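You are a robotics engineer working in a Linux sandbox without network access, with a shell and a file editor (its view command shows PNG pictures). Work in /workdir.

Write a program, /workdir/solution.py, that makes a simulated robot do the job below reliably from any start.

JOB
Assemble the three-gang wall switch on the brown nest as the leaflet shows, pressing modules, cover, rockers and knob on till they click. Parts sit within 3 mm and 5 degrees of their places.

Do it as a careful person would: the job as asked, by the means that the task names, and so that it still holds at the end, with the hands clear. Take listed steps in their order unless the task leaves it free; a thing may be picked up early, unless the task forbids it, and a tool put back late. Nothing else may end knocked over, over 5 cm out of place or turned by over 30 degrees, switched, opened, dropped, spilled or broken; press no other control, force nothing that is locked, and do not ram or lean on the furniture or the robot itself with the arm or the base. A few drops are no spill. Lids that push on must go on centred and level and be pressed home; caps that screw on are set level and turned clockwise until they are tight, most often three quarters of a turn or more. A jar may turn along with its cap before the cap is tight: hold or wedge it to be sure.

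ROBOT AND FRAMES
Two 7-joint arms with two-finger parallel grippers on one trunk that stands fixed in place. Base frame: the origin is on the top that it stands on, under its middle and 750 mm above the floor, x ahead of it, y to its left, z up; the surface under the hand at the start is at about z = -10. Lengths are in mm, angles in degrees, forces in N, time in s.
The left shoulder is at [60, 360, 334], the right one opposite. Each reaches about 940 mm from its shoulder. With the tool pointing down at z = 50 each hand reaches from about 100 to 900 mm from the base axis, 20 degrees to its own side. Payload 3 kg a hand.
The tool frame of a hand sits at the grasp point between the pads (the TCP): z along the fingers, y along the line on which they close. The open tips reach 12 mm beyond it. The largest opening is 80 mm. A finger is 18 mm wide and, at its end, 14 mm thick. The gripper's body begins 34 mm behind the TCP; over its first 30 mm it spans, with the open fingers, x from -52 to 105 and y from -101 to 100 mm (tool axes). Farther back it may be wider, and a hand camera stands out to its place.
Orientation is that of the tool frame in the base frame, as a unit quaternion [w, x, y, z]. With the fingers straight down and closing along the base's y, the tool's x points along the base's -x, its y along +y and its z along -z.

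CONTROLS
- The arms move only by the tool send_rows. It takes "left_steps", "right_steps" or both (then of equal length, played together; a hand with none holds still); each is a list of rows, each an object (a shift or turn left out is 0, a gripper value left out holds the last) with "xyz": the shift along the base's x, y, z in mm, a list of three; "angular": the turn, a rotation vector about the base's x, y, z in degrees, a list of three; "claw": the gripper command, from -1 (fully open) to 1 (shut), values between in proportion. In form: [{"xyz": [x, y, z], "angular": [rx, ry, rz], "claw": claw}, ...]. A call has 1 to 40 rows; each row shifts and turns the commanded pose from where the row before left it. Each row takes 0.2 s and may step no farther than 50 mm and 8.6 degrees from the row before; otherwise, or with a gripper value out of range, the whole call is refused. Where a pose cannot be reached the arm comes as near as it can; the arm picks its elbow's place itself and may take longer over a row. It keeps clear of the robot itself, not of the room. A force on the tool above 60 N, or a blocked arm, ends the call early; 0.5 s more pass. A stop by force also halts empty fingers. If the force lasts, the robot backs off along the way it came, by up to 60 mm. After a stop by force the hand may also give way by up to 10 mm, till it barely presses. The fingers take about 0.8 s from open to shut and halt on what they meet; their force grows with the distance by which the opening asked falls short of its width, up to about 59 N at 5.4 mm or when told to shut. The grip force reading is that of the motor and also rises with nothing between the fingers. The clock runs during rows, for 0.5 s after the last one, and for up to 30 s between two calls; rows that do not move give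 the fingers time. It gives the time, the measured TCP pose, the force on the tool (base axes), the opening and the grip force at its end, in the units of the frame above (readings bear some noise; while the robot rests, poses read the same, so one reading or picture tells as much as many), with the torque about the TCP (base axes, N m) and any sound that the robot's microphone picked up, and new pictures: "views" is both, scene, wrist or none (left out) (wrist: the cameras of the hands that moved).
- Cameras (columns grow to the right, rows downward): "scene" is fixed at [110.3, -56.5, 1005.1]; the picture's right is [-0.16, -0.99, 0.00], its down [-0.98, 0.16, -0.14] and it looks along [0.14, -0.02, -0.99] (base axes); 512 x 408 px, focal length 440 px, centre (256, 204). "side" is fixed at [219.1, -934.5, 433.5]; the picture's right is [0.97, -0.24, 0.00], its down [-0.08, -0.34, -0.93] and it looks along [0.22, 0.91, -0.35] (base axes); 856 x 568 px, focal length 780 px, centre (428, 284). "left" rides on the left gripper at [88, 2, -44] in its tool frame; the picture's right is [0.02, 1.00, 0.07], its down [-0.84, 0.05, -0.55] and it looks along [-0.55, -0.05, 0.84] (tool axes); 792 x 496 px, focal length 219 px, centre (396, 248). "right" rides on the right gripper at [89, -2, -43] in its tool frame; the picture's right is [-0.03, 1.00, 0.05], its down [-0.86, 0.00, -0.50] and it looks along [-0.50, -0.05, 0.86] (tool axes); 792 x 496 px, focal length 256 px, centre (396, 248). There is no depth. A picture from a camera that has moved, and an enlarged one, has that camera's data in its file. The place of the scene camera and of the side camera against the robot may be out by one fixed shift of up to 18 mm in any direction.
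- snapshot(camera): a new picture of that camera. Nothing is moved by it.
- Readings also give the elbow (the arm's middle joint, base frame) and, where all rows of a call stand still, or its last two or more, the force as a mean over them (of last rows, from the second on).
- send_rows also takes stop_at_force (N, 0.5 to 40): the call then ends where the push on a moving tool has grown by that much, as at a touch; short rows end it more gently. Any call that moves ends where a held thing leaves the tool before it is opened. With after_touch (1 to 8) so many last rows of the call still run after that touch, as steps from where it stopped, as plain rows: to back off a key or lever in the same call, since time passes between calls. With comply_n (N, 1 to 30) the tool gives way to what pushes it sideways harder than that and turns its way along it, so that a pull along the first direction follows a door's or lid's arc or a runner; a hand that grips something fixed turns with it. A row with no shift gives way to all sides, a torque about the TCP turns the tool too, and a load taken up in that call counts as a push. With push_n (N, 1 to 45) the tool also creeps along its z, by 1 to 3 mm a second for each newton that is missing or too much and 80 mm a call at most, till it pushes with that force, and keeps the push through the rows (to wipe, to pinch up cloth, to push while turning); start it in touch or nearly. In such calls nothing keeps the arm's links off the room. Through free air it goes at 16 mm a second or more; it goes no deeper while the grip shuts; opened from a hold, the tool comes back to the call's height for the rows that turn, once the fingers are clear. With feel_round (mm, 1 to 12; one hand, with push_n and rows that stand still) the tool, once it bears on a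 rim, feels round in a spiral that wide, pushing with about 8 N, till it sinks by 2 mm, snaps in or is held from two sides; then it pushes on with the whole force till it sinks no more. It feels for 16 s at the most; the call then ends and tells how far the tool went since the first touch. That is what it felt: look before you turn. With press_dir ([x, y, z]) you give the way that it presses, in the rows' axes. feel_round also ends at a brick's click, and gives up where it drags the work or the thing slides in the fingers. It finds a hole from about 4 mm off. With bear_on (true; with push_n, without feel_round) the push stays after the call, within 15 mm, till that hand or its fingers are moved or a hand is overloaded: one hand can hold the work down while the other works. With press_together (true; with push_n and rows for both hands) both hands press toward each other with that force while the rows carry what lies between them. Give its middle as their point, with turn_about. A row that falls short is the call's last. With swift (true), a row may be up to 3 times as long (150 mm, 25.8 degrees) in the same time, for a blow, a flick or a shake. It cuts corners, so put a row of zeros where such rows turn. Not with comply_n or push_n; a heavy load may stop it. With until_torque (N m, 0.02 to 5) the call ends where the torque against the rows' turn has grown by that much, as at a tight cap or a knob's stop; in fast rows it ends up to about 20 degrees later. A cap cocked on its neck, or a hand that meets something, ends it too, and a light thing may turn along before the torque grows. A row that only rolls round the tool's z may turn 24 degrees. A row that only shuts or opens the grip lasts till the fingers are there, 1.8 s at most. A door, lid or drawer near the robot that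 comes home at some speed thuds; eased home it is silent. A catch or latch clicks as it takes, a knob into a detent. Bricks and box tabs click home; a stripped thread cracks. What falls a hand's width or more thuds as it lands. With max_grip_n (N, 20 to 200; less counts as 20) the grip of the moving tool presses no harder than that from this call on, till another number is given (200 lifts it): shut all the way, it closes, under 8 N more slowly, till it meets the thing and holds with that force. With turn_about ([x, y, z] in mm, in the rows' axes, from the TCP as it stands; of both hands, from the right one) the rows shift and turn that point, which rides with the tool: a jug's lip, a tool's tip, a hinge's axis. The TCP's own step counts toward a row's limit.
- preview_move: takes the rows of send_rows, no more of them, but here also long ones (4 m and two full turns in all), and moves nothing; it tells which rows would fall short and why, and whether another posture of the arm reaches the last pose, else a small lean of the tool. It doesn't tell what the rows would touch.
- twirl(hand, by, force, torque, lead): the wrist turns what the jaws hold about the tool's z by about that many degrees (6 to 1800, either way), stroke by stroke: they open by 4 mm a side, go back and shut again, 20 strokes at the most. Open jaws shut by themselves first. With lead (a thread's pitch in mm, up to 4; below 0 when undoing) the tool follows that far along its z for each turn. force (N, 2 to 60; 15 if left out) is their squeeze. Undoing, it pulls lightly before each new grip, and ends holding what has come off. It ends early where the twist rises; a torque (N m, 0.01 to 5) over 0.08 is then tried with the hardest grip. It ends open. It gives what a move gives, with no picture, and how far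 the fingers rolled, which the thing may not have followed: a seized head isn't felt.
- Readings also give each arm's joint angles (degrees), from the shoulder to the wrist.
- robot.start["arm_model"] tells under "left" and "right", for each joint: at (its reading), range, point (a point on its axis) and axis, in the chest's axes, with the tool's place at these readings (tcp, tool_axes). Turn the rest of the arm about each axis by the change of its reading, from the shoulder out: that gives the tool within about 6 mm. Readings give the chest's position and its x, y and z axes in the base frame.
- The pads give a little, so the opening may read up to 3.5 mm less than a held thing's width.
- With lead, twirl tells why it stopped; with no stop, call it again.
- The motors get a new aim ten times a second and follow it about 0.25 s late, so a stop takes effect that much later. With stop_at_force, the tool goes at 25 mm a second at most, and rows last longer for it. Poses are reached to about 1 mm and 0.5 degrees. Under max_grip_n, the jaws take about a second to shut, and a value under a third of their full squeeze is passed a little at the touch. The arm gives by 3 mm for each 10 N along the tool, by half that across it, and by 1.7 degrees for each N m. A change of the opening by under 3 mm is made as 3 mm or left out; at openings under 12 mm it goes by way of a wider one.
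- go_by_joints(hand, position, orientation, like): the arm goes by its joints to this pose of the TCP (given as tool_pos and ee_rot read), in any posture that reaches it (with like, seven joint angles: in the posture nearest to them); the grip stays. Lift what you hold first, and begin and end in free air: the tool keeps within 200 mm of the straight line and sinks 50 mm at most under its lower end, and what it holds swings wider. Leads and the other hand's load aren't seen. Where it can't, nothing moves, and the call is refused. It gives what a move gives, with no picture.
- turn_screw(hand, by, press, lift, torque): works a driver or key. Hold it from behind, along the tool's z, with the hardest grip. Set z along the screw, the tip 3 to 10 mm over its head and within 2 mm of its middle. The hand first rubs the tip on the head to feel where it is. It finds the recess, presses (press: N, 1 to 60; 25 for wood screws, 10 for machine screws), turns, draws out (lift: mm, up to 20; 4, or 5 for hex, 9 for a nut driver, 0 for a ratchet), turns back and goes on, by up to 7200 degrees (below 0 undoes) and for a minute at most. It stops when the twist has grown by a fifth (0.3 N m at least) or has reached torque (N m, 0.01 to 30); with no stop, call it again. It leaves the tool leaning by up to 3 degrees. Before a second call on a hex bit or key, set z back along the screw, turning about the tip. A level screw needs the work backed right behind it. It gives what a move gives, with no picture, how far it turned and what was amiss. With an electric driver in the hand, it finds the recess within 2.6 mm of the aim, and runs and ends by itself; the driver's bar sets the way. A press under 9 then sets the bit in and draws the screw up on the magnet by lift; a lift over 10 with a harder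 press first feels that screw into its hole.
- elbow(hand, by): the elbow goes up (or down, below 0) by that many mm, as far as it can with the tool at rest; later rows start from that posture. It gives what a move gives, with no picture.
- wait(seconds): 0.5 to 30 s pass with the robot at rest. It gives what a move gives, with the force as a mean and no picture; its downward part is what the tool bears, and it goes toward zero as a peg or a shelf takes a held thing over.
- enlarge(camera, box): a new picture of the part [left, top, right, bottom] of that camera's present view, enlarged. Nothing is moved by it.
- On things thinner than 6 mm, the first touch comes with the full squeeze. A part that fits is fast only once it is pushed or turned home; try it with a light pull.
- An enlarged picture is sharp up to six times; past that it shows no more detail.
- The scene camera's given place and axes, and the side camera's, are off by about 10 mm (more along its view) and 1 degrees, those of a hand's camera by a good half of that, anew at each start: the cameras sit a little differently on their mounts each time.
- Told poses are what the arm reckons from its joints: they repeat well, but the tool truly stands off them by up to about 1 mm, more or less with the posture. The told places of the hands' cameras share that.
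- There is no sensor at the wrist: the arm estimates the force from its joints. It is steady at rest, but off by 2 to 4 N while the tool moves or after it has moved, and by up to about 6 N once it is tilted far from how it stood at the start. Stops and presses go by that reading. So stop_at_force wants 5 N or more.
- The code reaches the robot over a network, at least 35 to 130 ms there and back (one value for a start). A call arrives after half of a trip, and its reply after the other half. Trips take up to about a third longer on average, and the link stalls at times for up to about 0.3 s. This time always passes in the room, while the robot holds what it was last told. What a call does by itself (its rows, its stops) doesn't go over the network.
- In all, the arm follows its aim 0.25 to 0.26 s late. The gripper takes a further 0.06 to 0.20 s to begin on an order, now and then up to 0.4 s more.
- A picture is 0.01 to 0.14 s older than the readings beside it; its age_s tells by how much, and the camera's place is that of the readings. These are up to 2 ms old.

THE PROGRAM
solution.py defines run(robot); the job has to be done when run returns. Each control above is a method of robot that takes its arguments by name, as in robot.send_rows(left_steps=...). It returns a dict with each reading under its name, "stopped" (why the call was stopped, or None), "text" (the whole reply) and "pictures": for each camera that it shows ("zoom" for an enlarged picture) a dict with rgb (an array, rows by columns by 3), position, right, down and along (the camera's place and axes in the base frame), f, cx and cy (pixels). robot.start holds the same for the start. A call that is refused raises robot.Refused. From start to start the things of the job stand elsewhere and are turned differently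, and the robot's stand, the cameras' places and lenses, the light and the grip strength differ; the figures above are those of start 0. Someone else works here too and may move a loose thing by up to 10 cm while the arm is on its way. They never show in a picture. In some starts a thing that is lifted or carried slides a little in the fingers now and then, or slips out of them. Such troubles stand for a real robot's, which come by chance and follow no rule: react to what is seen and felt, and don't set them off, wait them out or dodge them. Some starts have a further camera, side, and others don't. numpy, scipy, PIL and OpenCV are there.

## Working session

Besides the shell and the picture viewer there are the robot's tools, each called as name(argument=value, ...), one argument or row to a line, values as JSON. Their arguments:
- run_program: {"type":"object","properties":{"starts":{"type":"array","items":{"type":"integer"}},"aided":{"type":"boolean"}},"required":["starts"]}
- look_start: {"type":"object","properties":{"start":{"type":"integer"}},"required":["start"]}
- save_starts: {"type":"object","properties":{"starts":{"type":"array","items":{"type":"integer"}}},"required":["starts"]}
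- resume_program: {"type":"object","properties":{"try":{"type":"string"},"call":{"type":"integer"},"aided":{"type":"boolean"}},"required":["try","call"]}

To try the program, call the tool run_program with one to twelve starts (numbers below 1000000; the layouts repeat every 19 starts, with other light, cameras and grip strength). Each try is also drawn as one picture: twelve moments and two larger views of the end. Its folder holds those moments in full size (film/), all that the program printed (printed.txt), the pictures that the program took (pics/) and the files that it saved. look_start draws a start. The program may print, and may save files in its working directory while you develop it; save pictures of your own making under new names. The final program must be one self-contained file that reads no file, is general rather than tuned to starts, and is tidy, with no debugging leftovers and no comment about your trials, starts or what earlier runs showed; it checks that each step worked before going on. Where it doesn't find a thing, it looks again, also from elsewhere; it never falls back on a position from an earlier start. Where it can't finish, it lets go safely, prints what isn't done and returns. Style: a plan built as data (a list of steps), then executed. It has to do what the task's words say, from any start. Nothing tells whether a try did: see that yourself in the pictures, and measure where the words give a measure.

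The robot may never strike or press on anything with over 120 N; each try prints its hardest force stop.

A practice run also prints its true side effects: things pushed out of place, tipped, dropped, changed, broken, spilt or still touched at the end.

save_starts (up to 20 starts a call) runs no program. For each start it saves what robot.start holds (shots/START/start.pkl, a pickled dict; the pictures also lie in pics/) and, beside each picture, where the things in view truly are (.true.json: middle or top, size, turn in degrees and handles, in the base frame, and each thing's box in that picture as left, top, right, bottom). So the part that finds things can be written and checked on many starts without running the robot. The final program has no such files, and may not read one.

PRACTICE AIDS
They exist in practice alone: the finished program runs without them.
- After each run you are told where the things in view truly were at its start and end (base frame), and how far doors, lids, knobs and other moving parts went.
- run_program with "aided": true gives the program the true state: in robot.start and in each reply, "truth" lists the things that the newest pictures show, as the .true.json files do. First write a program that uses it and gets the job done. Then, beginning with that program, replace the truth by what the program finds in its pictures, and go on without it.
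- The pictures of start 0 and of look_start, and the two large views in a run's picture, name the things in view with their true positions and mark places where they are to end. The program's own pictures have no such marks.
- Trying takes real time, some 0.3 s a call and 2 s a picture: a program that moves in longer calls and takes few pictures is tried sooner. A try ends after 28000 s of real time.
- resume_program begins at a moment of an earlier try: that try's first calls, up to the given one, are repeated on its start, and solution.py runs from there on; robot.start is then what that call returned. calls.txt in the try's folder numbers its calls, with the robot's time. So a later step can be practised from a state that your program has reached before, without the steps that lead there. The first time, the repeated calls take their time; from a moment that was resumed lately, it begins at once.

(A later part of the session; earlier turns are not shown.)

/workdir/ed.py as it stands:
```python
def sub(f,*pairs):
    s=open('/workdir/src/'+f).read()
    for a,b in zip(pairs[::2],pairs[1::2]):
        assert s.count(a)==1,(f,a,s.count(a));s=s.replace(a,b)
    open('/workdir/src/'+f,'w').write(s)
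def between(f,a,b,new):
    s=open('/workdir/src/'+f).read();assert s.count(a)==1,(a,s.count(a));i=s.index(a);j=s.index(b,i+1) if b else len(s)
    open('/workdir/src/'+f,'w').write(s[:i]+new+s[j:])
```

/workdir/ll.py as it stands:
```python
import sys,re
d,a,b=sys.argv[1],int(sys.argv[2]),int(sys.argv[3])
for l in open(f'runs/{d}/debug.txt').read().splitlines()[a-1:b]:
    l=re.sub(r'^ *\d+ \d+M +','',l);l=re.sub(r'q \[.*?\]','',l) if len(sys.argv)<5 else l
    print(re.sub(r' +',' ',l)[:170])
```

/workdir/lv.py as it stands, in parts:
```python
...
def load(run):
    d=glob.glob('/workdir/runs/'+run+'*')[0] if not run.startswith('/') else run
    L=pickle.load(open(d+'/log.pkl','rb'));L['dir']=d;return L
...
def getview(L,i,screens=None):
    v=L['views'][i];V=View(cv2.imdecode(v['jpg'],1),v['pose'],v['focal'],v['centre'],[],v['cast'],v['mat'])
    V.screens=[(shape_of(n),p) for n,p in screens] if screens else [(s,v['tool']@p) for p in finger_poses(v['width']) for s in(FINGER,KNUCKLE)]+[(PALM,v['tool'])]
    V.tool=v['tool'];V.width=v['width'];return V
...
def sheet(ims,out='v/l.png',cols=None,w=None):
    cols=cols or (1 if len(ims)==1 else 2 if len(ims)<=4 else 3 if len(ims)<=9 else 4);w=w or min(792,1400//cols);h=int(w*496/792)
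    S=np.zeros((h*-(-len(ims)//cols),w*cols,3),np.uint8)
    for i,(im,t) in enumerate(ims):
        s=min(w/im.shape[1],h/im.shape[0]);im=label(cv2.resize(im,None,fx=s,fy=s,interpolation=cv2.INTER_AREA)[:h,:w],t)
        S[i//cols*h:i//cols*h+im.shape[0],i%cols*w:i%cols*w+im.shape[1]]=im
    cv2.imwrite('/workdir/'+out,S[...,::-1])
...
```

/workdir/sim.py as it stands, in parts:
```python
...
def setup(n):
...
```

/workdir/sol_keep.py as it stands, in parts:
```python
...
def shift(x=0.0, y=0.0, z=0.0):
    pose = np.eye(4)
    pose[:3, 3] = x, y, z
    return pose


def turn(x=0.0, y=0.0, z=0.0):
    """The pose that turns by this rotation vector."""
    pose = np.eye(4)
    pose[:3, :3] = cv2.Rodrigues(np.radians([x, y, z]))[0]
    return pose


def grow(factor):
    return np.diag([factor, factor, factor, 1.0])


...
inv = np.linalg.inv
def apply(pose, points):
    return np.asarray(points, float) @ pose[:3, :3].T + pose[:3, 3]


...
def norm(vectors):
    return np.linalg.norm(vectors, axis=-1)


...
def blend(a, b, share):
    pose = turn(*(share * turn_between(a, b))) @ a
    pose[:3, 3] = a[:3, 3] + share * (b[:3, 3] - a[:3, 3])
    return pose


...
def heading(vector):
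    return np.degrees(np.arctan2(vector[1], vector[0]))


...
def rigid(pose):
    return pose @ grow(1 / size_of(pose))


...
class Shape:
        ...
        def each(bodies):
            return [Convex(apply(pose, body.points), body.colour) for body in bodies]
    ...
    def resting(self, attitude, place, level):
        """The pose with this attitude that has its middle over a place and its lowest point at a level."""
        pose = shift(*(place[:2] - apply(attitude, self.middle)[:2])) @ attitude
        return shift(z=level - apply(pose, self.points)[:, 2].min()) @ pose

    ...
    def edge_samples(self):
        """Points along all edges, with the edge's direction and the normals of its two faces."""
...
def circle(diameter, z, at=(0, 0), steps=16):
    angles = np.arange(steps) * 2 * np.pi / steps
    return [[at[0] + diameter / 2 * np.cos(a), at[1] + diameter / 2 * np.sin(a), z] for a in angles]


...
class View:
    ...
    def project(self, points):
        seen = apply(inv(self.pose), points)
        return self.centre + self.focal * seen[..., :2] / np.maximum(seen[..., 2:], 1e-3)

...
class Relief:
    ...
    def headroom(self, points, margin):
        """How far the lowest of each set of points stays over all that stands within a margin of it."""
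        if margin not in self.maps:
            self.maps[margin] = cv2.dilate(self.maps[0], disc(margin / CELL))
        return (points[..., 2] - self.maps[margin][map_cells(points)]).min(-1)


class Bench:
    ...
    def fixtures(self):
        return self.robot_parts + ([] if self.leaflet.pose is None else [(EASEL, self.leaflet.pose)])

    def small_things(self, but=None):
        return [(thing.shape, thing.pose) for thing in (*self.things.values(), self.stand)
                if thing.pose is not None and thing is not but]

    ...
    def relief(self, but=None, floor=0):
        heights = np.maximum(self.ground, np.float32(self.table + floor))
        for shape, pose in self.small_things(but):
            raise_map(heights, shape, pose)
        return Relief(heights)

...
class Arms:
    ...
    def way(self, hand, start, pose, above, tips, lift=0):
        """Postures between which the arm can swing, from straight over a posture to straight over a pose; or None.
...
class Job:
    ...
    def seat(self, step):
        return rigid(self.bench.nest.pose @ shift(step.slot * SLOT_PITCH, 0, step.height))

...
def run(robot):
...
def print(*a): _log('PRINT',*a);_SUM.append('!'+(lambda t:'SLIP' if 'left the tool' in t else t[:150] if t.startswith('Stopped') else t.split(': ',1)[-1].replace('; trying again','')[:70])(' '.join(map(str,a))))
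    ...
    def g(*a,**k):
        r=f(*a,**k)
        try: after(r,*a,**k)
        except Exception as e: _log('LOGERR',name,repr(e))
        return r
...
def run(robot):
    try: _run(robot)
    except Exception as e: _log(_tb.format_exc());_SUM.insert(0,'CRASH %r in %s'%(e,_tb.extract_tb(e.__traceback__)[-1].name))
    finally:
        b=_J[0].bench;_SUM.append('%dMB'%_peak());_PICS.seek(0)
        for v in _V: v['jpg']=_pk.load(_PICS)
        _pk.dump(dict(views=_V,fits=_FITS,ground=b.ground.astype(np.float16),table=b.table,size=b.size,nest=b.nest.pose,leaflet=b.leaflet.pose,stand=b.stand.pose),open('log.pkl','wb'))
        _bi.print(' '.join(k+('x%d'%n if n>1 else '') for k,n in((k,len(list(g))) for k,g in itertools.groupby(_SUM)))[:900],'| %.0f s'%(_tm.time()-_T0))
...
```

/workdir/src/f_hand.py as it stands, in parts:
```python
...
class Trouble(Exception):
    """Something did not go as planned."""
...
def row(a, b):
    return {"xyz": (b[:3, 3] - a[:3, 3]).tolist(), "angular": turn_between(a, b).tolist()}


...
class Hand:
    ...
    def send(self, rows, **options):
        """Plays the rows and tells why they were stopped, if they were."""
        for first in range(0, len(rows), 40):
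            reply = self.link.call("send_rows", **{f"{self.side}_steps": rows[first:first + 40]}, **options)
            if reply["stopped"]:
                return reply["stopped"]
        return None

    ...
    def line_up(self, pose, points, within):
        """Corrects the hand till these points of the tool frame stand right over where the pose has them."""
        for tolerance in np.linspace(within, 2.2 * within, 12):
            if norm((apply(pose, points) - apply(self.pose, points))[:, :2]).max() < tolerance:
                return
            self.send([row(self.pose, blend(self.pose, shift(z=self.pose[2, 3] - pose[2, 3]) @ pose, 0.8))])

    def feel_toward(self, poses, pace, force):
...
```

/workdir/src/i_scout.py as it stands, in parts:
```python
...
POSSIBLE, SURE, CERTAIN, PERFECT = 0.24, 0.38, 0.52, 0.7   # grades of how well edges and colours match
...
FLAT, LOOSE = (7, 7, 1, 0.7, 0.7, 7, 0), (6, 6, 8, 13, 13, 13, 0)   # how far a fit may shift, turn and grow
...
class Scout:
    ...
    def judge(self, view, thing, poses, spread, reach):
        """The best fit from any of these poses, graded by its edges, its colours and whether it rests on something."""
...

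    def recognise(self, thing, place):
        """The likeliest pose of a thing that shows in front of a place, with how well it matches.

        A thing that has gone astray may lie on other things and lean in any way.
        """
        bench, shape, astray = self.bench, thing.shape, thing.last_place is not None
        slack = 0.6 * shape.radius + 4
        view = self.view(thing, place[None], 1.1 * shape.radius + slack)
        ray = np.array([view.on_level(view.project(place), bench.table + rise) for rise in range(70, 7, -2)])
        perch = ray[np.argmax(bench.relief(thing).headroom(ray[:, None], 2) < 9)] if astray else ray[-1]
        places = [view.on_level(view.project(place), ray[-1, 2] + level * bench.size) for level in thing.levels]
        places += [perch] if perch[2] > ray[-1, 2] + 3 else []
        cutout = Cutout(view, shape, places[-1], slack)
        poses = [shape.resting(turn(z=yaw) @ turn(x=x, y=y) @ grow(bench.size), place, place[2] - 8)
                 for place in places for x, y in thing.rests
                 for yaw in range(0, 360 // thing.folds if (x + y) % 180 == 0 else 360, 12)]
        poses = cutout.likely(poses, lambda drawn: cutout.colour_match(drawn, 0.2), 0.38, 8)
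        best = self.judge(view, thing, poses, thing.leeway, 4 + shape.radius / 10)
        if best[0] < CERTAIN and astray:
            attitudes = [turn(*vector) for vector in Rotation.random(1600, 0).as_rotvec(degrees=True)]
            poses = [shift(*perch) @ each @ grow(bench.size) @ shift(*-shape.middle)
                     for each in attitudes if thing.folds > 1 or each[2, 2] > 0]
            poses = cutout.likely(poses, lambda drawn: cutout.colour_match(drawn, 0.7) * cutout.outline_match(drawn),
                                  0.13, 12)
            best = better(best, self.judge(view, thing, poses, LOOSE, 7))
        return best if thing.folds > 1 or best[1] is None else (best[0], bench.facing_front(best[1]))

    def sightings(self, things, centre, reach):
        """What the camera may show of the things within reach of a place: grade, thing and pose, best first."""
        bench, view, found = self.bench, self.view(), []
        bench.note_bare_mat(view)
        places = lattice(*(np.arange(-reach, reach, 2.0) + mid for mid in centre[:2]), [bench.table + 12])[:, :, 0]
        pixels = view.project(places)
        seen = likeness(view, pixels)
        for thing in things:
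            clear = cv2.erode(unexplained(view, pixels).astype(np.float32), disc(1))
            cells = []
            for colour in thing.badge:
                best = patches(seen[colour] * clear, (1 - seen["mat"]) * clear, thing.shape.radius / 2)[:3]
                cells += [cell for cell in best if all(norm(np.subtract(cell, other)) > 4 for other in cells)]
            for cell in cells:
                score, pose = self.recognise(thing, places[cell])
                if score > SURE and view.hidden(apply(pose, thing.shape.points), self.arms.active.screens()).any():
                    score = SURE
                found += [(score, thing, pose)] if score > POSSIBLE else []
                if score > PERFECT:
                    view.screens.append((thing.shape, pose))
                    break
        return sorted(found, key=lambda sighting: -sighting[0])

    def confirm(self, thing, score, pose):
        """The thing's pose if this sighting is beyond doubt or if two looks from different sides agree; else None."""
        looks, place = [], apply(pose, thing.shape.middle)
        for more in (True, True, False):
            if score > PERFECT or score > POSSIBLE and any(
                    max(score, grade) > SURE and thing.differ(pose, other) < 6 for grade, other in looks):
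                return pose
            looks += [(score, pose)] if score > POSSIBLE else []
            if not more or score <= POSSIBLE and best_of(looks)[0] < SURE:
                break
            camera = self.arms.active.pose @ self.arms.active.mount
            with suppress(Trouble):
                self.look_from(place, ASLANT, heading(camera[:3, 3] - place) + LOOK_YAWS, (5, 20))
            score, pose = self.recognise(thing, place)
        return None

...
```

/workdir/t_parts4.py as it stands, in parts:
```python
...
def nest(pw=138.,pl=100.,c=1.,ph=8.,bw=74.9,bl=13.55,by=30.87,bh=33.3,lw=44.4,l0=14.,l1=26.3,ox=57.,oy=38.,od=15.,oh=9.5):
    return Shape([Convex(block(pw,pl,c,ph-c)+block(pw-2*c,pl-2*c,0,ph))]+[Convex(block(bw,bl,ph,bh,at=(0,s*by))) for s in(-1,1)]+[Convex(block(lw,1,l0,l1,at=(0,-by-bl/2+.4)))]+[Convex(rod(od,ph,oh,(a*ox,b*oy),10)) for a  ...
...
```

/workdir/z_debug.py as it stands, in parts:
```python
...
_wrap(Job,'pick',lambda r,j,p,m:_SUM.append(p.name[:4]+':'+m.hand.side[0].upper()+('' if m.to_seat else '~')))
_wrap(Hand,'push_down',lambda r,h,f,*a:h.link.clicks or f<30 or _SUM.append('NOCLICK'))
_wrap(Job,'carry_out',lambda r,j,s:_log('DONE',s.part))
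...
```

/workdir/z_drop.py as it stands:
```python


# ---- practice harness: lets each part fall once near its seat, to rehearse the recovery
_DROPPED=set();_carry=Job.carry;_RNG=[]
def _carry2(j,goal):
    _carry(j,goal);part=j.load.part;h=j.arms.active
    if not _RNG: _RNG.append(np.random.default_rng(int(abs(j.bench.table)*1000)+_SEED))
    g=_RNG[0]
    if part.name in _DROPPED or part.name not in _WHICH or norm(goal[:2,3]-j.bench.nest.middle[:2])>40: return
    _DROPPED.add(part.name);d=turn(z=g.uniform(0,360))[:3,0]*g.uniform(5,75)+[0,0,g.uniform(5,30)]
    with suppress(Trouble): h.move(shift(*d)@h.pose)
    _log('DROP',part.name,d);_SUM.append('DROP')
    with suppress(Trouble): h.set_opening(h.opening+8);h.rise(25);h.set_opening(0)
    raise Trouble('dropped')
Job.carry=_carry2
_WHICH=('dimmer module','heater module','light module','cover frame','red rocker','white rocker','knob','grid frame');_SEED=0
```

```bash
cd /workdir && python3 ll.py 112_start741006 196 330 | grep -v "^go_b\|^send r [0-9]* t[0-9]* .*w [0-9.]* *$" | cut -c1-150 | head -60; cat lv.py | head -30; cat t27.py | head -30
```

```text
fit#163 v50 nest q0.65 [ 0.8 -0.3 0.6 0. 0. -0. 0. ]
send r 2 {'stop_at_force': 8} t172 [275.5, 3.3, 43.9] F [-0.4, 2.4, -0.1] w 23.2 
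fit#164 v51 grid frame q0.61 [ 0.5 0. -0.5 0.3 0.4 0. 0. ]
fit#165 v51 nest q0.71 [ 0.2 -0.1 -0.1 0. 0. 0.1 0. ]
send r 1 t175 [275.8, 3.1, 44.2] F [-0.7, 2.0, 1.5] w 15.2 STOP stopped in row 1 (right hand): the held thing left the tool; the commanded pose is now
fit#166 v52 grid frame q0.31 [ 1.1 -0.3 1.5 0.5 1. 0.5 0. ]
PRINT grid frame: it does not show in the fingers; trying again
judge recognise grid frame v54 0.00
judge recognise grid frame v54 0.06 fit#169 q0.29 [262.3 9.9 -2.6] yaw-269.9 tilt19.7 d [-1.4 0.7 2.2]
judge recognise grid frame v56 0.00
judge recognise grid frame v56 0.00
judge recognise grid frame v58 0.14 fit#182 q0.26 [265.1 31.3 -2.7] yaw-180.6 tilt0.0 d [ 1.2 1.6 -1. ]
judge recognise grid frame v58 0.17 fit#190 q0.60 [279. 24.1 25.8] yaw-197.5 tilt75.5 d [ 0.3 -5.4 16.8]
judge recognise grid frame v60 0.00
judge recognise grid frame v60 0.00
judge recognise grid frame v61 0.00
judge recognise grid frame v61 0.00
judge recognise grid frame v62 0.00
judge recognise grid frame v62 0.57 fit#210 q0.67 [272.7 -12.8 27. ] yaw89.8 tilt6.8 d [ 0.1 -2.5 4.6]
judge recognise grid frame v63 0.00
judge recognise grid frame v63 0.41 fit#230 q0.54 [273.8 -19.8 9. ] yaw-90.5 tilt0.4 d [-0. 0.1 0.1]
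judge recognise grid frame v64 0.00
judge recognise grid frame v64 0.42 fit#253 q0.51 [271.6 -8.2 14.1] yaw-90.3 tilt20.5 d [ 0.6 -0.2 0.4]
CONFIRM grid frame 0.57 [272.7 -12.8 27. ] yaw-90.2 tilt6.8 -> None
judge recognise grid frame v66 0.00
judge recognise grid frame v66 0.00
judge recognise grid frame v67 0.00
judge recognise grid frame v67 0.00
judge recognise grid frame v69 0.07 fit#300 q0.14 [ 593.8 -740.7 23.1] yaw-90.3 tilt0.0 d [ 7.4 -1. 2.9]
judge recognise grid frame v69 0.00
judge recognise grid frame v70 0.04 fit#307 q0.07 [ 404.3 -750.4 1.8] yaw-0.2 tilt0.0 d [ 0.2 1.4 -0.4]
judge recognise grid frame v70 0.00
judge recognise grid frame v71 0.04 fit#316 q0.08 [ 261.6 -740.6 19.9] yaw-90.3 tilt0.0 d [ 0.1 1.5 -0.4]
judge recognise grid frame v71 0.00
judge recognise grid frame v72 0.00
LOGERR judge TypeError("unsupported operand type(s) for -: 'float' and 'NoneType'")
judge recognise grid frame v73 0.04 fit#345 q0.08 [ 434.8 -741.2 20.5] yaw89.6 tilt0.0 d [2.1 0.7 0.3]
judge recognise grid frame v73 0.00
judge recognise grid frame v75 0.00
judge recognise grid frame v75 0.00
judge recognise grid frame v77 0.00
judge recognise grid frame v77 0.00
judge recognise grid frame v78 0.13 fit#404 q0.21 [ 521.8 -756.1 0.9] yaw-90.3 tilt0.0 d [-3.1 -0.5 -1.2]
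LOGERR judge TypeError("unsupported operand type(s) for -: 'float' and 'NoneType'")
judge recognise grid frame v79 0.06 fit#432 q0.11 [ 333.3 -755.4 -9.5] yaw-90.4 tilt0.0 d [1.2 3.1 0.2]
judge recognise grid frame v79 0.06 fit#441 q0.44 [ 298.3 -713.7 27.5] yaw57.9 tilt87.0 d [-0.1 0. 0. ]
judge recognise grid frame v81 0.05 fit#451 q0.09 [ 850.4 -165.1 -8.5] yaw-0.3 tilt0.0 d [1.1 4.9 1.3]
judge recognise grid frame v81 0.17 fit#470 q0.48 [ 849.5 -191.6 27.7] yaw-88.0 tilt72.9 d [ 0. 0.2 -0.4]
judge recognise grid frame v82 0.10 fit#478 q0.14 [ 842.6 -369.5 5.1] yaw-164.3 tilt0.0 d [-6.9 0.9 2.9]
judge recognise grid frame v82 0.12 fit#504 q0.16 [ 829.5 -363.1 26.1] yaw-74.4 tilt11.7 d [-0.2 -0.7 0.6]
judge recognise grid frame v83 0.06 fit#513 q0.10 [868.3 28.6 2.1] yaw2.3 tilt0.0 d [ 0.4 -0.7 -0.1]
judge recognise grid frame v83 0.17 fit#533 q0.72 [829.6 39.1 30.7] yaw-37.5 tilt48.4 d [ 0.3 -0.2 0.2]
judge recognise grid frame v84 0.18 fit#542 q0.47 [247.5 34.4 -9.8] yaw-86.2 tilt0.0 d [-0.3 -0.1 -0.1]
judge recognise grid frame v84 0.00
judge recognise grid frame v86 0.07 fit#557 q0.12 [ 843.5 -124.1 2.6] yaw89.8 tilt0.0 d [0.8 0.2 0.5]
LOGERR judge TypeError("unsupported operand type(s) for -: 'float' and 'NoneType'")
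judge recognise grid frame v87 0.05 fit#580 q0.08 [843.5 66.8 20.7] yaw-31.5 tilt0.0 d [ 0.8 -0.9 0.4]
judge recognise grid frame v87 0.02 fit#609 q0.05 [850.7 117.2 29.7] yaw-128.8 tilt65.9 d [ 0.8 -1.3 1.3]
judge recognise grid frame v88 0.00
judge recognise grid frame v88 0.29 fit#622 q0.36 [249.4 -20.8 3.3] yaw-84.7 tilt14.7 d [0. 0.2 0.4]
"""viewer: python3 lv.py RUN f12 v30 ...  -> v/l.png"""
from dev import *
def load(run):
    d=glob.glob('/workdir/runs/'+run+'*')[0] if not run.startswith('/') else run
    L=pickle.load(open(d+'/log.pkl','rb'));L['dir']=d;return L
TH=make_things()
def shape_of(n):
    if n in TH: return TH[n].shape
    if n=='stand': return stand_shape()
    if n=='leaflet': return leaflet_shape()
    return globals()[n]
def getview(L,i,screens=None):
    v=L['views'][i];V=View(cv2.imdecode(v['jpg'],1),v['pose'],v['focal'],v['centre'],[],v['cast'],v['mat'])
    V.screens=[(shape_of(n),p) for n,p in screens] if screens else [(s,v['tool']@p) for p in finger_poses(v['width']) for s in(FINGER,KNUCKLE)]+[(PALM,v['tool'])]
    V.tool=v['tool'];V.width=v['width'];return V
def getfit(L,k):
    f=L['fits'][k];return getview(L,f['view'],f['screens']),shape_of(f['name']),f
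def label(im,t):
    im=np.ascontiguousarray(im);cv2.putText(im,t,(4,16),0,.55,(0,0,0),3);cv2.putText(im,t,(4,16),0,.55,(255,255,0),1);return im
def sheet(ims,out='v/l.png',cols=None,w=None):
    cols=cols or (1 if len(ims)==1 else 2 if len(ims)<=4 else 3 if len(ims)<=9 else 4);w=w or min(792,1400//cols);h=int(w*496/792)
    S=np.zeros((h*-(-len(ims)//cols),w*cols,3),np.uint8)
    for i,(im,t) in enumerate(ims):
        s=min(w/im.shape[1],h/im.shape[0]);im=label(cv2.resize(im,None,fx=s,fy=s,interpolation=cv2.INTER_AREA)[:h,:w],t)
        S[i//cols*h:i//cols*h+im.shape[0],i%cols*w:i%cols*w+im.shape[1]]=im
    cv2.imwrite('/workdir/'+out,S[...,::-1])
if __name__=='__main__':
    ims=[]
    for a in sys.argv[1:]:
        if a[0] not in 'fvs': L=load(a);continue
from sim import *
import re
R=[r for r in pickle.load(open('t24.pkl','rb')) if not r[3]]
l=[l for l in open('runs/083_start33/debug.txt') if 'judge' in l and 'dimmer' in l and 'fit#' in l][-1]
m=re.search(r'\[(.*?)\] yaw(\S+) tilt(\S+)',l);p=np.array(m[1].split(),float)
R.append((14,'dimmer module',('at',p,float(m[2]),float(m[3])),False))
def case(r):
    n,name,pose,_=r;job=setup(n);b=job.bench;part=b.things[name]
    for step in PLAN:
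        if step.part==name: break
        q=b.things[step.part];q.pose=job.seat(step)@grow(b.size);q.seated=True
    if isinstance(pose,tuple): pose=part.shape.resting(turn(z=pose[2])@turn(y=pose[3])@grow(b.size),pose[1],b.table)
    part.settle(pose);return job,b,part,step
def one(r):
    job,b,part,step=case(r);relief=b.relief(part);res=[]
    for roll in (0,12,24):
        tools=[]
        for yaw,tilt,s in itertools.product(range(0,360,10),(-20,0,20,40,55),{roll,-roll}):
            tool=pointing(part.middle,yaw,tilt)@turn(x=s)@shift(z=-8)
            w=0 if part.shape.radius>40 else np.ptp(apply(inv(tool)@part.pose,part.shape.points)[:,1])+8
            tool=shift(z=1.5-relief.headroom(apply(tool,finger_points(w)),2))@tool
            if apply(tool,finger_points(w))[:,2].min()<b.table+3: tools.append(tool)
        tools=np.reshape(tools,(-1,4,4));res.append(int(sum(np.isfinite(job.arms.strain(h,tools,relief)).sum() for h in job.arms.hands)))
    return r[0],r[1],part.middle[:2].round(),res
if __name__=='__main__':
    from multiprocessing import Pool
    for x in Pool(2).map(one,R): print(*x)
```

```bash
cd /workdir && python3 lv.py 112_start741006 v53 v54 v56 v58 v60 v61 v62 v63 v64 && cat src/d_colour.py
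```

```text
# ----------------------------------------------------------------------------------------------
# Finding things by their colours
# ----------------------------------------------------------------------------------------------

# The palest and the deepest tint of each colour, and its range of lightness against the mat's.
COLOURS = {
    "teal": ((-0.9, -0.06), (-1.5, -0.15), (-0.4, 1.2)),
    "black": ((0.06, -0.05), (-0.06, 0.08), (-2.5, -0.25)),
    "grey": ((0.06, -0.05), (-0.08, 0.1), (-0.6, 0.6)),
    "steel": ((0.08, -0.08), (-0.08, 0.08), (-0.3, 1.3)),
    "white": ((0.08, -0.1), (-0.08, 0.06), (0.0, 2.5)),
    "orange": ((0.56, -0.42), (0.72, -0.88), (-1.1, 1.2)),
    "amber": ((0.3, -0.4), (0.46, -1.1), (-1.3, 1.5)),
    "red": ((0.4, -0.05), (1.55, -0.08), (-1.3, 1.2)),
    "blue": ((-0.18, 0.34), (-0.65, 0.68), (-1.2, 1.0)),
    "tan": ((0.12, -0.2), (0.26, -0.65), (-0.8, 1.3)),
    "brown": ((0.28, -0.1), (0.6, -0.36), (-1.6, 0.4)),
}
METALS = {"grey", "steel"}
NEUTRAL = METALS | {"black", "white"}
MARKS = {"amber": 0, "blue": 0.15, "tan": 0.1}  # colours that have to show once they make up this share of a shape


def likeness(view, pixels):
    """For each colour and the mat, how well the pixels pass for it, from 0 to 1."""
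    colours = {**COLOURS, "mat": (0.5 * view.mat, 1.5 * view.mat, (-1.6, 0.8))}
    tones, misfits = view.tones(pixels), []
    for pale, deep, (darkest, lightest) in colours.values():
        way, tint = np.subtract(deep, pale), tones[..., :2] - pale
        along = np.clip(tint @ way / (way @ way), 0, 1)[..., None] * way
        light = tones[..., 2] - np.clip(tones[..., 2], darkest, lightest)
        misfits.append((norm(tint - along) / (0.06 + 0.12 * norm(along + pale))) ** 2 + (light / 0.2) ** 2)
    least = np.min(misfits, 0)
    return dict(zip(colours, np.exp((least - misfits) / 2 - (least / 12) ** 2).astype(np.float32)))


def unexplained(view, pixels):
    """Which pixels show something other than the shapes that the view is known to have in it.

    On bare metal, that is also what is lighter or much darker than the rest of it.
    """
    seen, light = likeness(view, pixels), view.tones(pixels)[..., 2]
    traces = [trace(view, shape, pose, pixels) for shape, pose in view.screens]
    nearest = np.min([depths for depths, _ in traces], 0)
    clear, odd = np.ones(light.shape, bool), np.zeros(light.shape, bool)
    for (shape, _), (depths, solids) in zip(view.screens, traces):
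        colours = {solid.colour for solid in shape.solids}
        colours |= NEUTRAL if colours & NEUTRAL else set()
        fits = None in colours or np.max([seen[colour] for colour in colours], 0) > 0.15
        clear &= ~(fits & (solids >= 0))
        for index, solid in enumerate(shape.solids):
            metal = (solids == index) & (depths == nearest) & (solid.colour in METALS)
            if metal.any():
                contrast = light - np.median(light[metal])
                odd |= metal & ((contrast > 0.15) | (contrast < -0.55))
    return (clear | odd) & view.contains(pixels)


def bearings(dx, dy, faint):
    """Steps in a picture as vectors at twice their angle, about one long unless they are fainter than that."""
    doubled = np.stack([dx * dx - dy * dy, 2 * dx * dy], -1).sum(-2)
    return doubled / (norm(doubled)[..., None] + faint ** 2)


def correlate(image, pattern):
    return cv2.matchTemplate(image.astype(np.float32), pattern.astype(np.float32), cv2.TM_CCORR)


class Cutout:
    """A coarse part of a view, in which a shape may lie with its middle within some slack of a place."""

    def __init__(self, view, shape, place, slack):
        self.view, self.shape = view, shape
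        cell = shape.radius / 19
        self.steps = int(slack / cell)
        self.pitch = cell * view.pixels_per_mm(place) * norm(view.rays(view.project(place)))
        offsets = self.pitch * np.arange(-23 - self.steps, 24 + self.steps)
        self.pixels = view.project(place) + lattice(offsets, offsets)
        self.clear, self.seen = unexplained(view, self.pixels), likeness(view, self.pixels)

    @cached_property
    def new_edges(self):
        """The view's edges, less those of the shapes that it is known to have in it."""
        depths, solids = np.swapaxes([trace(self.view, *screen, self.pixels) for screen in self.view.screens], 0, 1)
        labels = 100 * depths.argmin(0) + np.take_along_axis(solids, depths.argmin(0)[None], 0)[0]
        new = (ndimage.morphological_gradient(labels, 3) == 0) & self.view.contains(self.pixels)
        slopes = (sample(image, self.pixels) for image in self.view.slope(max(0.7, round(self.pitch) / 2)))
        return bearings(*slopes, 0.05) * new[..., None]

    def draw(self, pose):
        window = slice(self.steps, self.steps + 47)
        return render(self.view, self.shape, pose, self.pixels[window, window])

    def colour_match(self, drawn, credit):
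        """How well a drawn shape's colours match, from 0 to 1, for each slide.

        Pixels that other things may account for match with the given credit.
        """
        colours = np.array([solid.colour for solid in self.shape.solids] + [""])
        inside, own = drawn >= 0, np.max([self.seen[colour] for colour in colours[:-1]], 0) * self.clear
        halo = cv2.dilate(inside.astype(np.uint8), disc(2)) > ndimage.binary_fill_holes(inside)
        hits = sum(correlate(np.where(self.clear, self.seen[colour], credit), colours[drawn] == colour)
                   for colour in set(colours[:-1]))
        return hits / (inside.sum() + 1 + correlate(own, halo))

    def outline_match(self, drawn):
        """How well a drawn shape's outline matches, up to 1, for each slide."""
        mask = cv2.GaussianBlur((drawn >= 0).astype(np.float32), (0, 0), 0.5)[..., None]
        rim = bearings(*(ndimage.sobel(mask, axis) for axis in (0, 1)), 40)
        return correlate(self.new_edges, rim) / (norm(rim).sum() + 3)

    def slid(self, pose, scores):
        """The best of the scores, and the pose slid to where it has that one."""
        slide = np.array(np.unravel_index(scores.argmax(), scores.shape)) - self.steps
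        middle = apply(pose, self.shape.middle)
        moved = self.view.on_level(self.view.project(middle) + self.pitch * slide, middle[2])
        return float(scores.max()), shift(*(moved - middle)) @ pose

    def likely(self, poses, match, least, count):
        """A few unlike ones of these poses, slid to where they match best."""
        matches = sorted((self.slid(pose, match(self.draw(pose))) for pose in poses), key=lambda each: -each[0])
        chosen = []
        for score, pose in matches:
            if len(chosen) < count and score > max(least, 0.75 * matches[0][0]) and all(
                    norm(turn_between(rigid(pose), rigid(other))) > 20 or abs(pose[2, 3] - other[2, 3]) > 5
                    for other in chosen):
                chosen.append(pose)
        return chosen


def agreement(view, shape, pose):
    """How well the colours of a shape at this pose match the view; less if most of it would be hidden.

    Colours that other things may account for count the more, the more its outline is its own.
    """
    in_sight = 1 - view.hidden(apply(pose, shape.edge_samples[0][::3]), view.screens).mean()
    cutout = Cutout(view, shape, apply(pose, shape.middle), 0)
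    drawn = cutout.draw(pose)
    credit = min(0.55 + cutout.outline_match(drawn).item(), 0.95)
    return cutout.colour_match(drawn, credit).item() * min(in_sight / 0.4, 1)


def colours_fit(view, shape, pose):
    """Whether the view has the shape's colours where nothing hides it, even on small coloured marks."""
    corners, camera = view.project(apply(pose, shape.points)), view.pose[:3, 3]
    pixels = lattice(*np.linspace(corners.min(0), corners.max(0), 70).T).reshape(-1, 2)
    depths, solids = trace(view, shape, pose, pixels)
    shown = np.isfinite(depths) & view.contains(pixels)
    others = [screen for screen in view.screens if screen[0] is not shape]
    shown[shown] = ~view.hidden(camera + view.rays(pixels[shown]) * depths[shown, None], others)
    seen, colours = likeness(view, pixels[shown]), np.array([solid.colour for solid in shape.solids])[solids[shown]]
    fits = np.array([seen[colour][index] > 0.1 for index, colour in enumerate(colours)])
    marks = [fits[colours == colour] for colour, share in MARKS.items()
             if np.sum(colours == colour) > max(share * len(fits), 24)]
    return fits.sum() > 0.45 * len(fits) and all(mark.mean() > 0.2 for mark in marks)


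def patches(match, others, radius):
    """The cells of a map, best first, around which a patch of about this radius stands alone."""
    contrast = cv2.GaussianBlur(match, (0, 0), 0.5 * radius) - cv2.GaussianBlur(others, (0, 0), 1.1 * radius)
    cells = np.argwhere((contrast == cv2.dilate(contrast, disc(radius))) & (contrast > 0.06))
    return sorted(map(tuple, cells), key=lambda cell: -contrast[cell])
```

View /workdir/v/l.png

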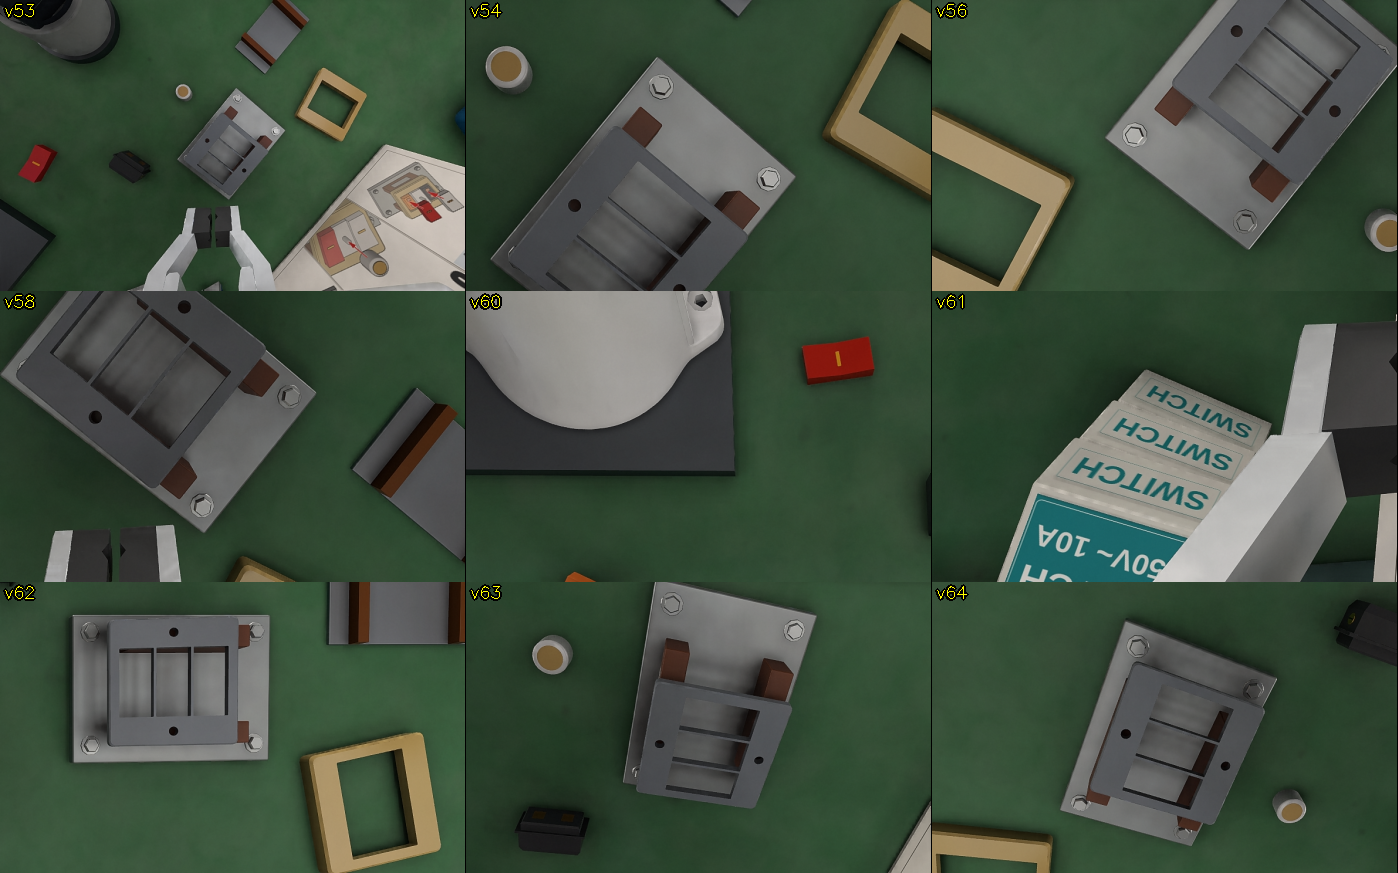

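```bash
cd /workdir && cat off.py | head -40; grep -n "def circle" -A4 src/a_geom.py; grep -n "def resting" -A8 src/*.py; grep -n "def fit_pose" -A12 src/c_fit.py; ls -d runs/* | tail -45 | tr '\n' ' '; grep -l DROP runs/*/debug.txt | tr '\n' ' '
```

```text
from pm import *
import json
def balanced(run):
    L,T=load(run)
    for h in('left','right'):
        F=[l['view'] for l in L if l['cam']==h and l['tag']=='calfull']
        if not F: continue
        f=F[0];px=lattice(np.arange(0,792,3.),np.arange(0,496,3.))
        w=np.any([render(f,*s,px)>0 for s in f.screens],0);b=np.median(f.tones(px)[w],0)-[0,0,1];f.balance=b
        m=likeness(f.tones(px))['mat']>.5;b=b+[0,0,np.median(f.tones(px)[m][:,2])];f.balance=b
        z=[l['view'] for l in L if l['cam']==h and l['tag']=='cal'][-1]
        bz=np.median((z.tones(px)-f.tones(f.project(z.pose[:3,3]+100*z.rays(px)))).reshape(-1,3),0)
        for l in L:
            if l['cam']==h: l['view'].balance=b if l['box'] is None else bz
    s=int(run.split('start')[1])%19;TT={}
    for f in glob.glob(f'/workdir/shots/{s}/pics/*.true.json'):
        for t in json.load(open(f))['things']: TT[t['name']]=t
    return L,TT
RUNS=sorted(glob.glob('/workdir/runs/00[56]_*'))
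196:def circle(diameter, z, at=(0, 0), steps=16):
197-    angles = np.arange(steps) * 2 * np.pi / steps
198-    return [[at[0] + diameter / 2 * np.cos(a), at[1] + diameter / 2 * np.sin(a), z] for a in angles]
199-
200-
src/a_geom.py:161:    def resting(self, attitude, place, level):
src/a_geom.py-162-        """The pose with this attitude that has its middle over a place and its lowest point at a level."""
src/a_geom.py-163-        pose = shift(*(place[:2] - apply(attitude, self.middle)[:2])) @ attitude
src/a_geom.py-164-        return shift(z=level - apply(pose, self.points)[:, 2].min()) @ pose
src/a_geom.py-165-
src/a_geom.py-166-    @cached_property
src/a_geom.py-167-    def edge_samples(self):
src/a_geom.py-168-        """Points along all edges, with the edge's direction and the normals of its two faces."""
src/a_geom.py-169-        points, tangents, normals = [], [], []
201:def fit_pose(views, shape, pose, spread, reach):
202-    """The pose near the given one at which the views show the shape, and how well they do."""
203-    value, quality = align([(view, shape, lambda by: nudge(pose, by)) for view in views], spread, reach)
204-    return nudge(pose, value), quality
205-
206-
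runs/083_start342002 runs/083_start361007 runs/083_start52 runs/083_start95010 runs/084_start21 runs/085_start21 runs/086_start21 runs/087_start21 runs/088_start21 runs/089_start21 runs/090_start62 runs/091_start361007 runs/092_start361007 runs/093_start361007 runs/094_start361007 runs/095_start361007 runs/096_start361007 runs/097_start361007 runs/098_start95010 runs/099_start95010 runs/100_start95010 runs/101_start95010 runs/102_start95010 runs/103_start95010 runs/104_start95010 runs/105_start361007 runs/106_start95010 runs/107_start95010 runs/108_start95010 runs/109_start21 runs/110_start361007 runs/111_start551002 runs/111_start570010 runs/111_start589007 runs/111_start608008 runs/111_start627003 runs/111_start646013 runs/112_start33 runs/112_start665000 runs/112_start684001 runs/112_start703004 runs/112_start722005 runs/112_start741006 runs/113_start33 runs/114_start33 runs/045_start21/debug.txt runs/045_start22/debug.txt runs/045_start26/debug.txt runs/049_start21/debug.txt 
```

```bash
cd /workdir && cp -r src src_v4 && python3 - <<'EOF'
from ed import *
sub('i_scout.py',
'''    def recognise(self, thing, place):
        """The likeliest pose of a thing that shows in front of a place, with how well it matches.

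        A thing that has gone astray may lie on other things and lean in any way.
        """
''','''    def recognise(self, thing, place, earlier=()):
        """The likeliest pose of a thing that shows in front of a place, with how well it matches.

        A thing that has gone astray may lie on or across other things and lean in any way.
        earlier: poses from other views, which count only if they match well here too.
        """
''',
'''        perch = ray[np.argmax(bench.relief(thing).headroom(ray[:, None], 2) < 9)] if astray else ray[-1]
''','''        perch, bridge = (ray[np.argmax(bench.relief(thing).headroom(ray[:, None] + circle(span, 0), 2) < 9)]
                         if astray else ray[-1] for span in (0, 1.3 * shape.radius))
''',
'''                     for each in attitudes if thing.folds > 1 or each[2, 2] > 0]
''','''                     for each in attitudes if thing.folds > 1 or each[2, 2] > 0]
            poses += [shape.resting(turn(z=yaw) @ grow(bench.size), bridge, bridge[2] - 8) for yaw in range(0, 180, 6)]
''',
'''        return best if thing.folds > 1 or best[1] is None''','''        again = self.judge(view, thing, earlier, LOOSE, 7)
        best = again if again[0] > max(best[0], SURE) else best
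        return best if thing.folds > 1 or best[1] is None''',
'''            score, pose = self.recognise(thing, place)
        return None''','''            score, pose = self.recognise(thing, place, [other for _, other in looks])
        return None''',
'''            for cell in cells:
                score, pose = self.recognise(thing, places[cell])
''','''            spots = [places[cell] for cell in cells]
            if thing.last_place is not None and norm(thing.last_place[:2] - centre[:2]) < 1:
                spots.append(thing.last_place - [0, 0, bench.relief().headroom(thing.last_place[None], 2) - 8])
            for spot in spots:
                score, pose = self.recognise(thing, spot)
''')
sub('f_hand.py',
'''            self.send([row(self.pose, blend(self.pose, shift(z=self.pose[2, 3] - pose[2, 3]) @ pose, 0.8))])
''','''            stopped = self.send([row(self.pose, blend(self.pose, shift(z=self.pose[2, 3] - pose[2, 3]) @ pose, 0.8))])
            if stopped:
                raise Trouble(stopped)
''')
EOF
cat > t31.py <<'EOF'
from lv import *
import sim
def mk(L,fitno,lay):
    job=sim.setup(lay);b=job.bench;b.table=L['table'];b.size=L['size'];b.leaflet.pose=L['leaflet'];b.ground=L['ground'].astype(np.float32)
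    sc=dict(L['fits'][fitno]['screens'])
    for t in [*b.things.values(),b.stand]: t.pose=sc.get(t.name)
    return job,b
def stub(job,L,i):
    def view(but=None,points=None,margin=0):
        v=getview(L,i);v.screens+=job.bench.fixtures()+job.bench.plates+job.bench.small_things(but);return v
    job.scout.view=view
def ps(T): return 'None' if T is None else '%s yaw%.0f tilt%.1f'%(T[:3,3].round(1),heading(T[:3,1])-90,np.degrees(np.arccos(np.clip(rigid(T)[2,2],-1,1))))
L=load('112_start741006')
def one(a):
    i,seed=a
    job,b=mk(L,210,6);g=b.things['grid frame'];stub(job,L,i);g.last_place=np.array([275.8,3.1,59]);t0=time.time()
    spot=g.last_place-[0,0,b.relief().headroom(g.last_place[None],2)-8]
    p=L['fits'][210]['pose']
    s,T=job.scout.recognise(g,apply(p,g.shape.middle),[p]) if seed else job.scout.recognise(g,spot)
    return 'v%d %s %.2f %s %.0fs'%(i,seed,s,ps(T),time.time()-t0)
if __name__=='__main__':
    from multiprocessing import Pool
    print([ (i,f['view']) for i,f in enumerate(L['fits']) if f['name']=='nest'][-12:])
    for r in Pool(2).imap(one,[(i,0) for i in (53,54,56,58,62,63,64)]+[(63,1),(64,1)]): print(r)
EOF
head -5 dev.py; sh mk.sh; OMP_NUM_THREADS=1 python3 t31.py
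```

```text
import glob, pickle, sys, time
for _f in sorted(glob.glob('/workdir/src/*.py')): exec(compile(open(_f).read(),_f,'exec'))
from mont import mont
np.set_printoptions(precision=2,suppress=True,linewidth=200)
def toolpose(read,h):
[(60, 15), (61, 15), (62, 18), (63, 18), (64, 19), (163, 50), (165, 51)]
v53 0 0.46 [273.4 -11.9  26.3] yaw-90 tilt7.2 5s
v54 0 0.45 [273.3 -12.   26.6] yaw-90 tilt7.1 5s
v56 0 0.54 [273.6 -13.5  27. ] yaw-90 tilt7.2 4s
v58 0 0.45 [273.  -12.3  26.6] yaw-90 tilt6.8 4s
v62 0 0.56 [272.7 -12.8  27.1] yaw-90 tilt6.7 4s
v63 0 0.00 None 4s
v64 0 0.62 [273.4 -13.3  26.1] yaw-90 tilt6.7 4s
v63 1 0.56 [273.5 -11.8  26.6] yaw-90 tilt7.4 5s
v64 1 0.62 [273.4 -13.3  26.1] yaw-90 tilt6.7 4s
```

```bash
cd /workdir && cat > t32.py <<'EOF'
from t31 import *
import re
ORDER=['grid frame','dimmer module','heater module','light module','cover frame','red rocker','white rocker','knob']
def run1(run):
    L=load(run);lay=int(run.split('start')[1])%19;out=[];last=None;cases=[]
    k0=[i for i,f in enumerate(L['fits']) if f['name']=='nest' and f['reach']==8][0];cases.append((k0,[]));done=[]
    for l in open(L['dir']+'/debug.txt'):
        m=re.search(r' fit#(\d+) v',l)
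        if m: last=int(m[1])
        m=re.search(r'DONE (.*)',l)
        if m: done=done+[m[1].strip()];cases.append((last,done))
    for k,done in cases[:-1]:
        job,b=mk(L,k,lay);b.nest.pose=L['nest']
        for st in sim.PLAN:
            if st.part in done: b.things[st.part].pose=job.seat(st)@grow(b.size)
        n=[x for x in ORDER if x not in done][0];g=b.things[n];g.pose=None;stub(job,L,L['fits'][k]['view'])
        g.last_place=job.seat([s for s in sim.PLAN if s.part==n][0])[:3,3]+[0,0,30]
        s,T=job.scout.recognise(g,g.last_place-[0,0,b.relief().headroom(g.last_place[None],2)-8]);out.append('%s %.2f'%(n[:5],s))
    return run+' '+', '.join(out)
if __name__=='__main__':
    from multiprocessing import Pool
    for r in Pool(2).imap(run1,['111_start551002','111_start589007','111_start608008','111_start627003','111_start646013','112_start665000','112_start684001','112_start722005']): print(r)
EOF
OMP_NUM_THREADS=1 python3 t32.py
```

```text
111_start551002 grid  0.00, dimme 0.00, heate 0.00, light 0.10, cover 0.00, red r 0.00, white 0.00, knob 0.00
111_start589007 grid  0.00, dimme 0.12, heate 0.00, light 0.16, cover 0.00, red r 0.00, white 0.00, knob 0.00
111_start608008 grid  0.00, dimme 0.00, heate 0.00, light 0.02, cover 0.00, red r 0.00, white 0.00, knob 0.00
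111_start627003 grid  0.00, dimme 0.22, heate 0.00, light 0.14, cover 0.00, red r 0.00, white 0.00, knob 0.60
111_start646013 grid  0.00, dimme 0.00, heate 0.00, light 0.00, cover 0.00, red r 0.00, white 0.00, knob 0.69
112_start665000 grid  0.00, dimme 0.00, heate 0.00, light 0.23, cover 0.00, red r 0.00, white 0.00, knob 0.50
112_start684001 grid  0.00, dimme 0.00, heate 0.00, light 0.00, cover 0.00, red r 0.00, white 0.00, knob 0.00
112_start722005 grid  0.00, dimme 0.00, heate 0.00, light 0.00, cover 0.00, red r 0.00, white 0.00, knob 0.50
```

```bash
cd /workdir && cat > t33.py <<'EOF'
from t32 import *
def run2(run):
    L=load(run);lay=int(run.split('start')[1])%19
    for l in open(L['dir']+'/debug.txt'):
        m=re.search(r' fit#(\d+) v',l)
        if m: k=int(m[1])
        if 'DONE white' in l: break
    job,b=mk(L,k,lay);b.nest.pose=L['nest']
    for st in sim.PLAN[:-1]: b.things[st.part].pose=job.seat(st)@grow(b.size)
    g=b.things['knob'];g.pose=None;stub(job,L,L['fits'][k]['view']);seat=job.seat(sim.PLAN[-1])
    g.last_place=seat[:3,3]+[0,0,30]
    s,T=job.scout.recognise(g,g.last_place-[0,0,b.relief().headroom(g.last_place[None],2)-8])
    v=job.scout.view();im=np.ascontiguousarray(v.rgb)
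    if T is not None:
        print(run,s,ps(inv(seat)@T))
        for p in v.project(apply(T,g.shape.edge_samples[0])): cv2.circle(im,tuple(p.round().astype(int)),1,(0,0,255),-1)
    return im,'%.2f'%s
if __name__=='__main__':
    from multiprocessing import Pool
    sheet(Pool(2).map(run2,['111_start627003','111_start646013','112_start665000','112_start722005']),w=600)
EOF
OMP_NUM_THREADS=1 python3 t33.py
```

```text
111_start646013 0.6896102564669835 [-18.6  11.2  12.7] yaw14 tilt131.1
112_start665000 0.4980939005554591 [-1.2 10.1 12.1] yaw-200 tilt141.2
```

View /workdir/v/l.png

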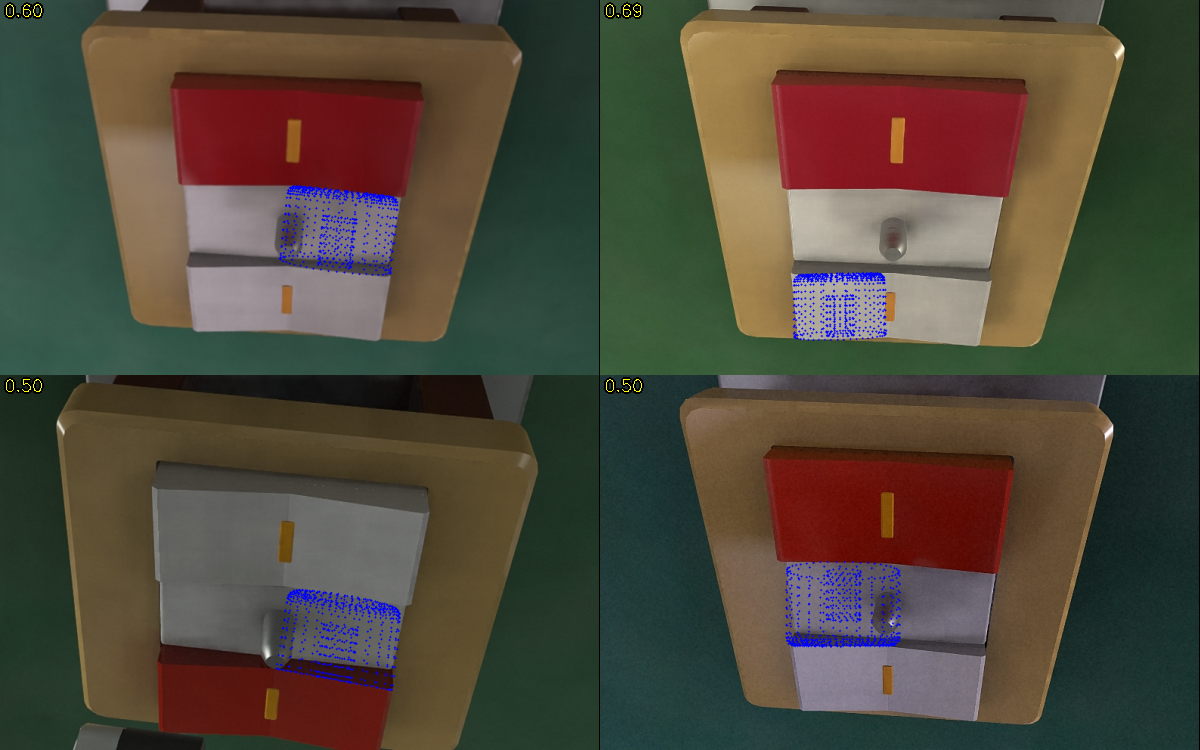

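```bash
cd /workdir && python3 - <<'EOF'
from ed import *
sub('i_scout.py',
'''            if thing.last_place is not None and norm(thing.last_place[:2] - centre[:2]) < 1:
                spots.append(thing.last_place - [0, 0, bench.relief().headroom(thing.last_place[None], 2) - 8])
''','''            if centre is thing.last_place and "grey" in thing.badge:    # it may not stand out against the nest
                spots.append(centre - [0, 0, bench.relief().headroom(centre[None], 2) - 8])
''',
'max(best[0], SURE) else best','max(best[0], CERTAIN) else best')
EOF
sed -i 's/lambda r,h,f,\*a:h.link/lambda r,h,f,*a,**k:h.link/' z_debug.py
awk 'length>120' src/*.py; sh mk.sh; grep -n "^1[3-9][0-9] 17[0-9]" runs/112_start741006/calls.txt | head -20; cat z_resume.py | head -30
```

```text
140:140 170.7 s send_rows
141:141 171.7 s send_rows
142:142 171.9 s enlarge
143:143 172.9 s send_rows
144:144 173.7 s send_rows
145:145 174.8 s send_rows
146:146 175.6 s send_rows
147:147 176.4 s send_rows
148:148 177.2 s send_rows
149:149 178.0 s send_rows
150:150 178.8 s send_rows
151:151 179.6 s send_rows

_run2=run
def run(robot):
    pics={}
    for side in('left','right'): pics.update(robot.snapshot(camera=side)['pictures'])
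    robot.start['pictures']=pics
    _run2(robot)
_need=Job.need
def _need2(j,t):
    if t.name=='grid frame' and t.pose is None:
        t.settle(j.seat(j.plan[0])@grow(j.bench.size))
        j.bench.stand.pose=_pk.load(open('/workdir/runs/063_start67/log.pkl','rb'))['stand']
        j.scout.find(j.bench.things['nest'])
        d=j.bench.things['dimmer module'];d.last_place=np.array([290.,110,0]);j.scout.find(d)
        globals()['STAND_TOP']=1000
    _need(j,t)
Job.need=_need2
```

```bash
cd /workdir && cat src/*.py z_debug.py z_drop.py > solution.py && echo "_WHICH=('grid frame','light module','knob')" >> solution.py && python3 -c "import ast;ast.parse(open('solution.py').read())"; tail -2 solution.py
```

```text
_WHICH=('dimmer module','heater module','light module','cover frame','red rocker','white rocker','knob','grid frame');_SEED=0
_WHICH=('grid frame','light module','knob')
```

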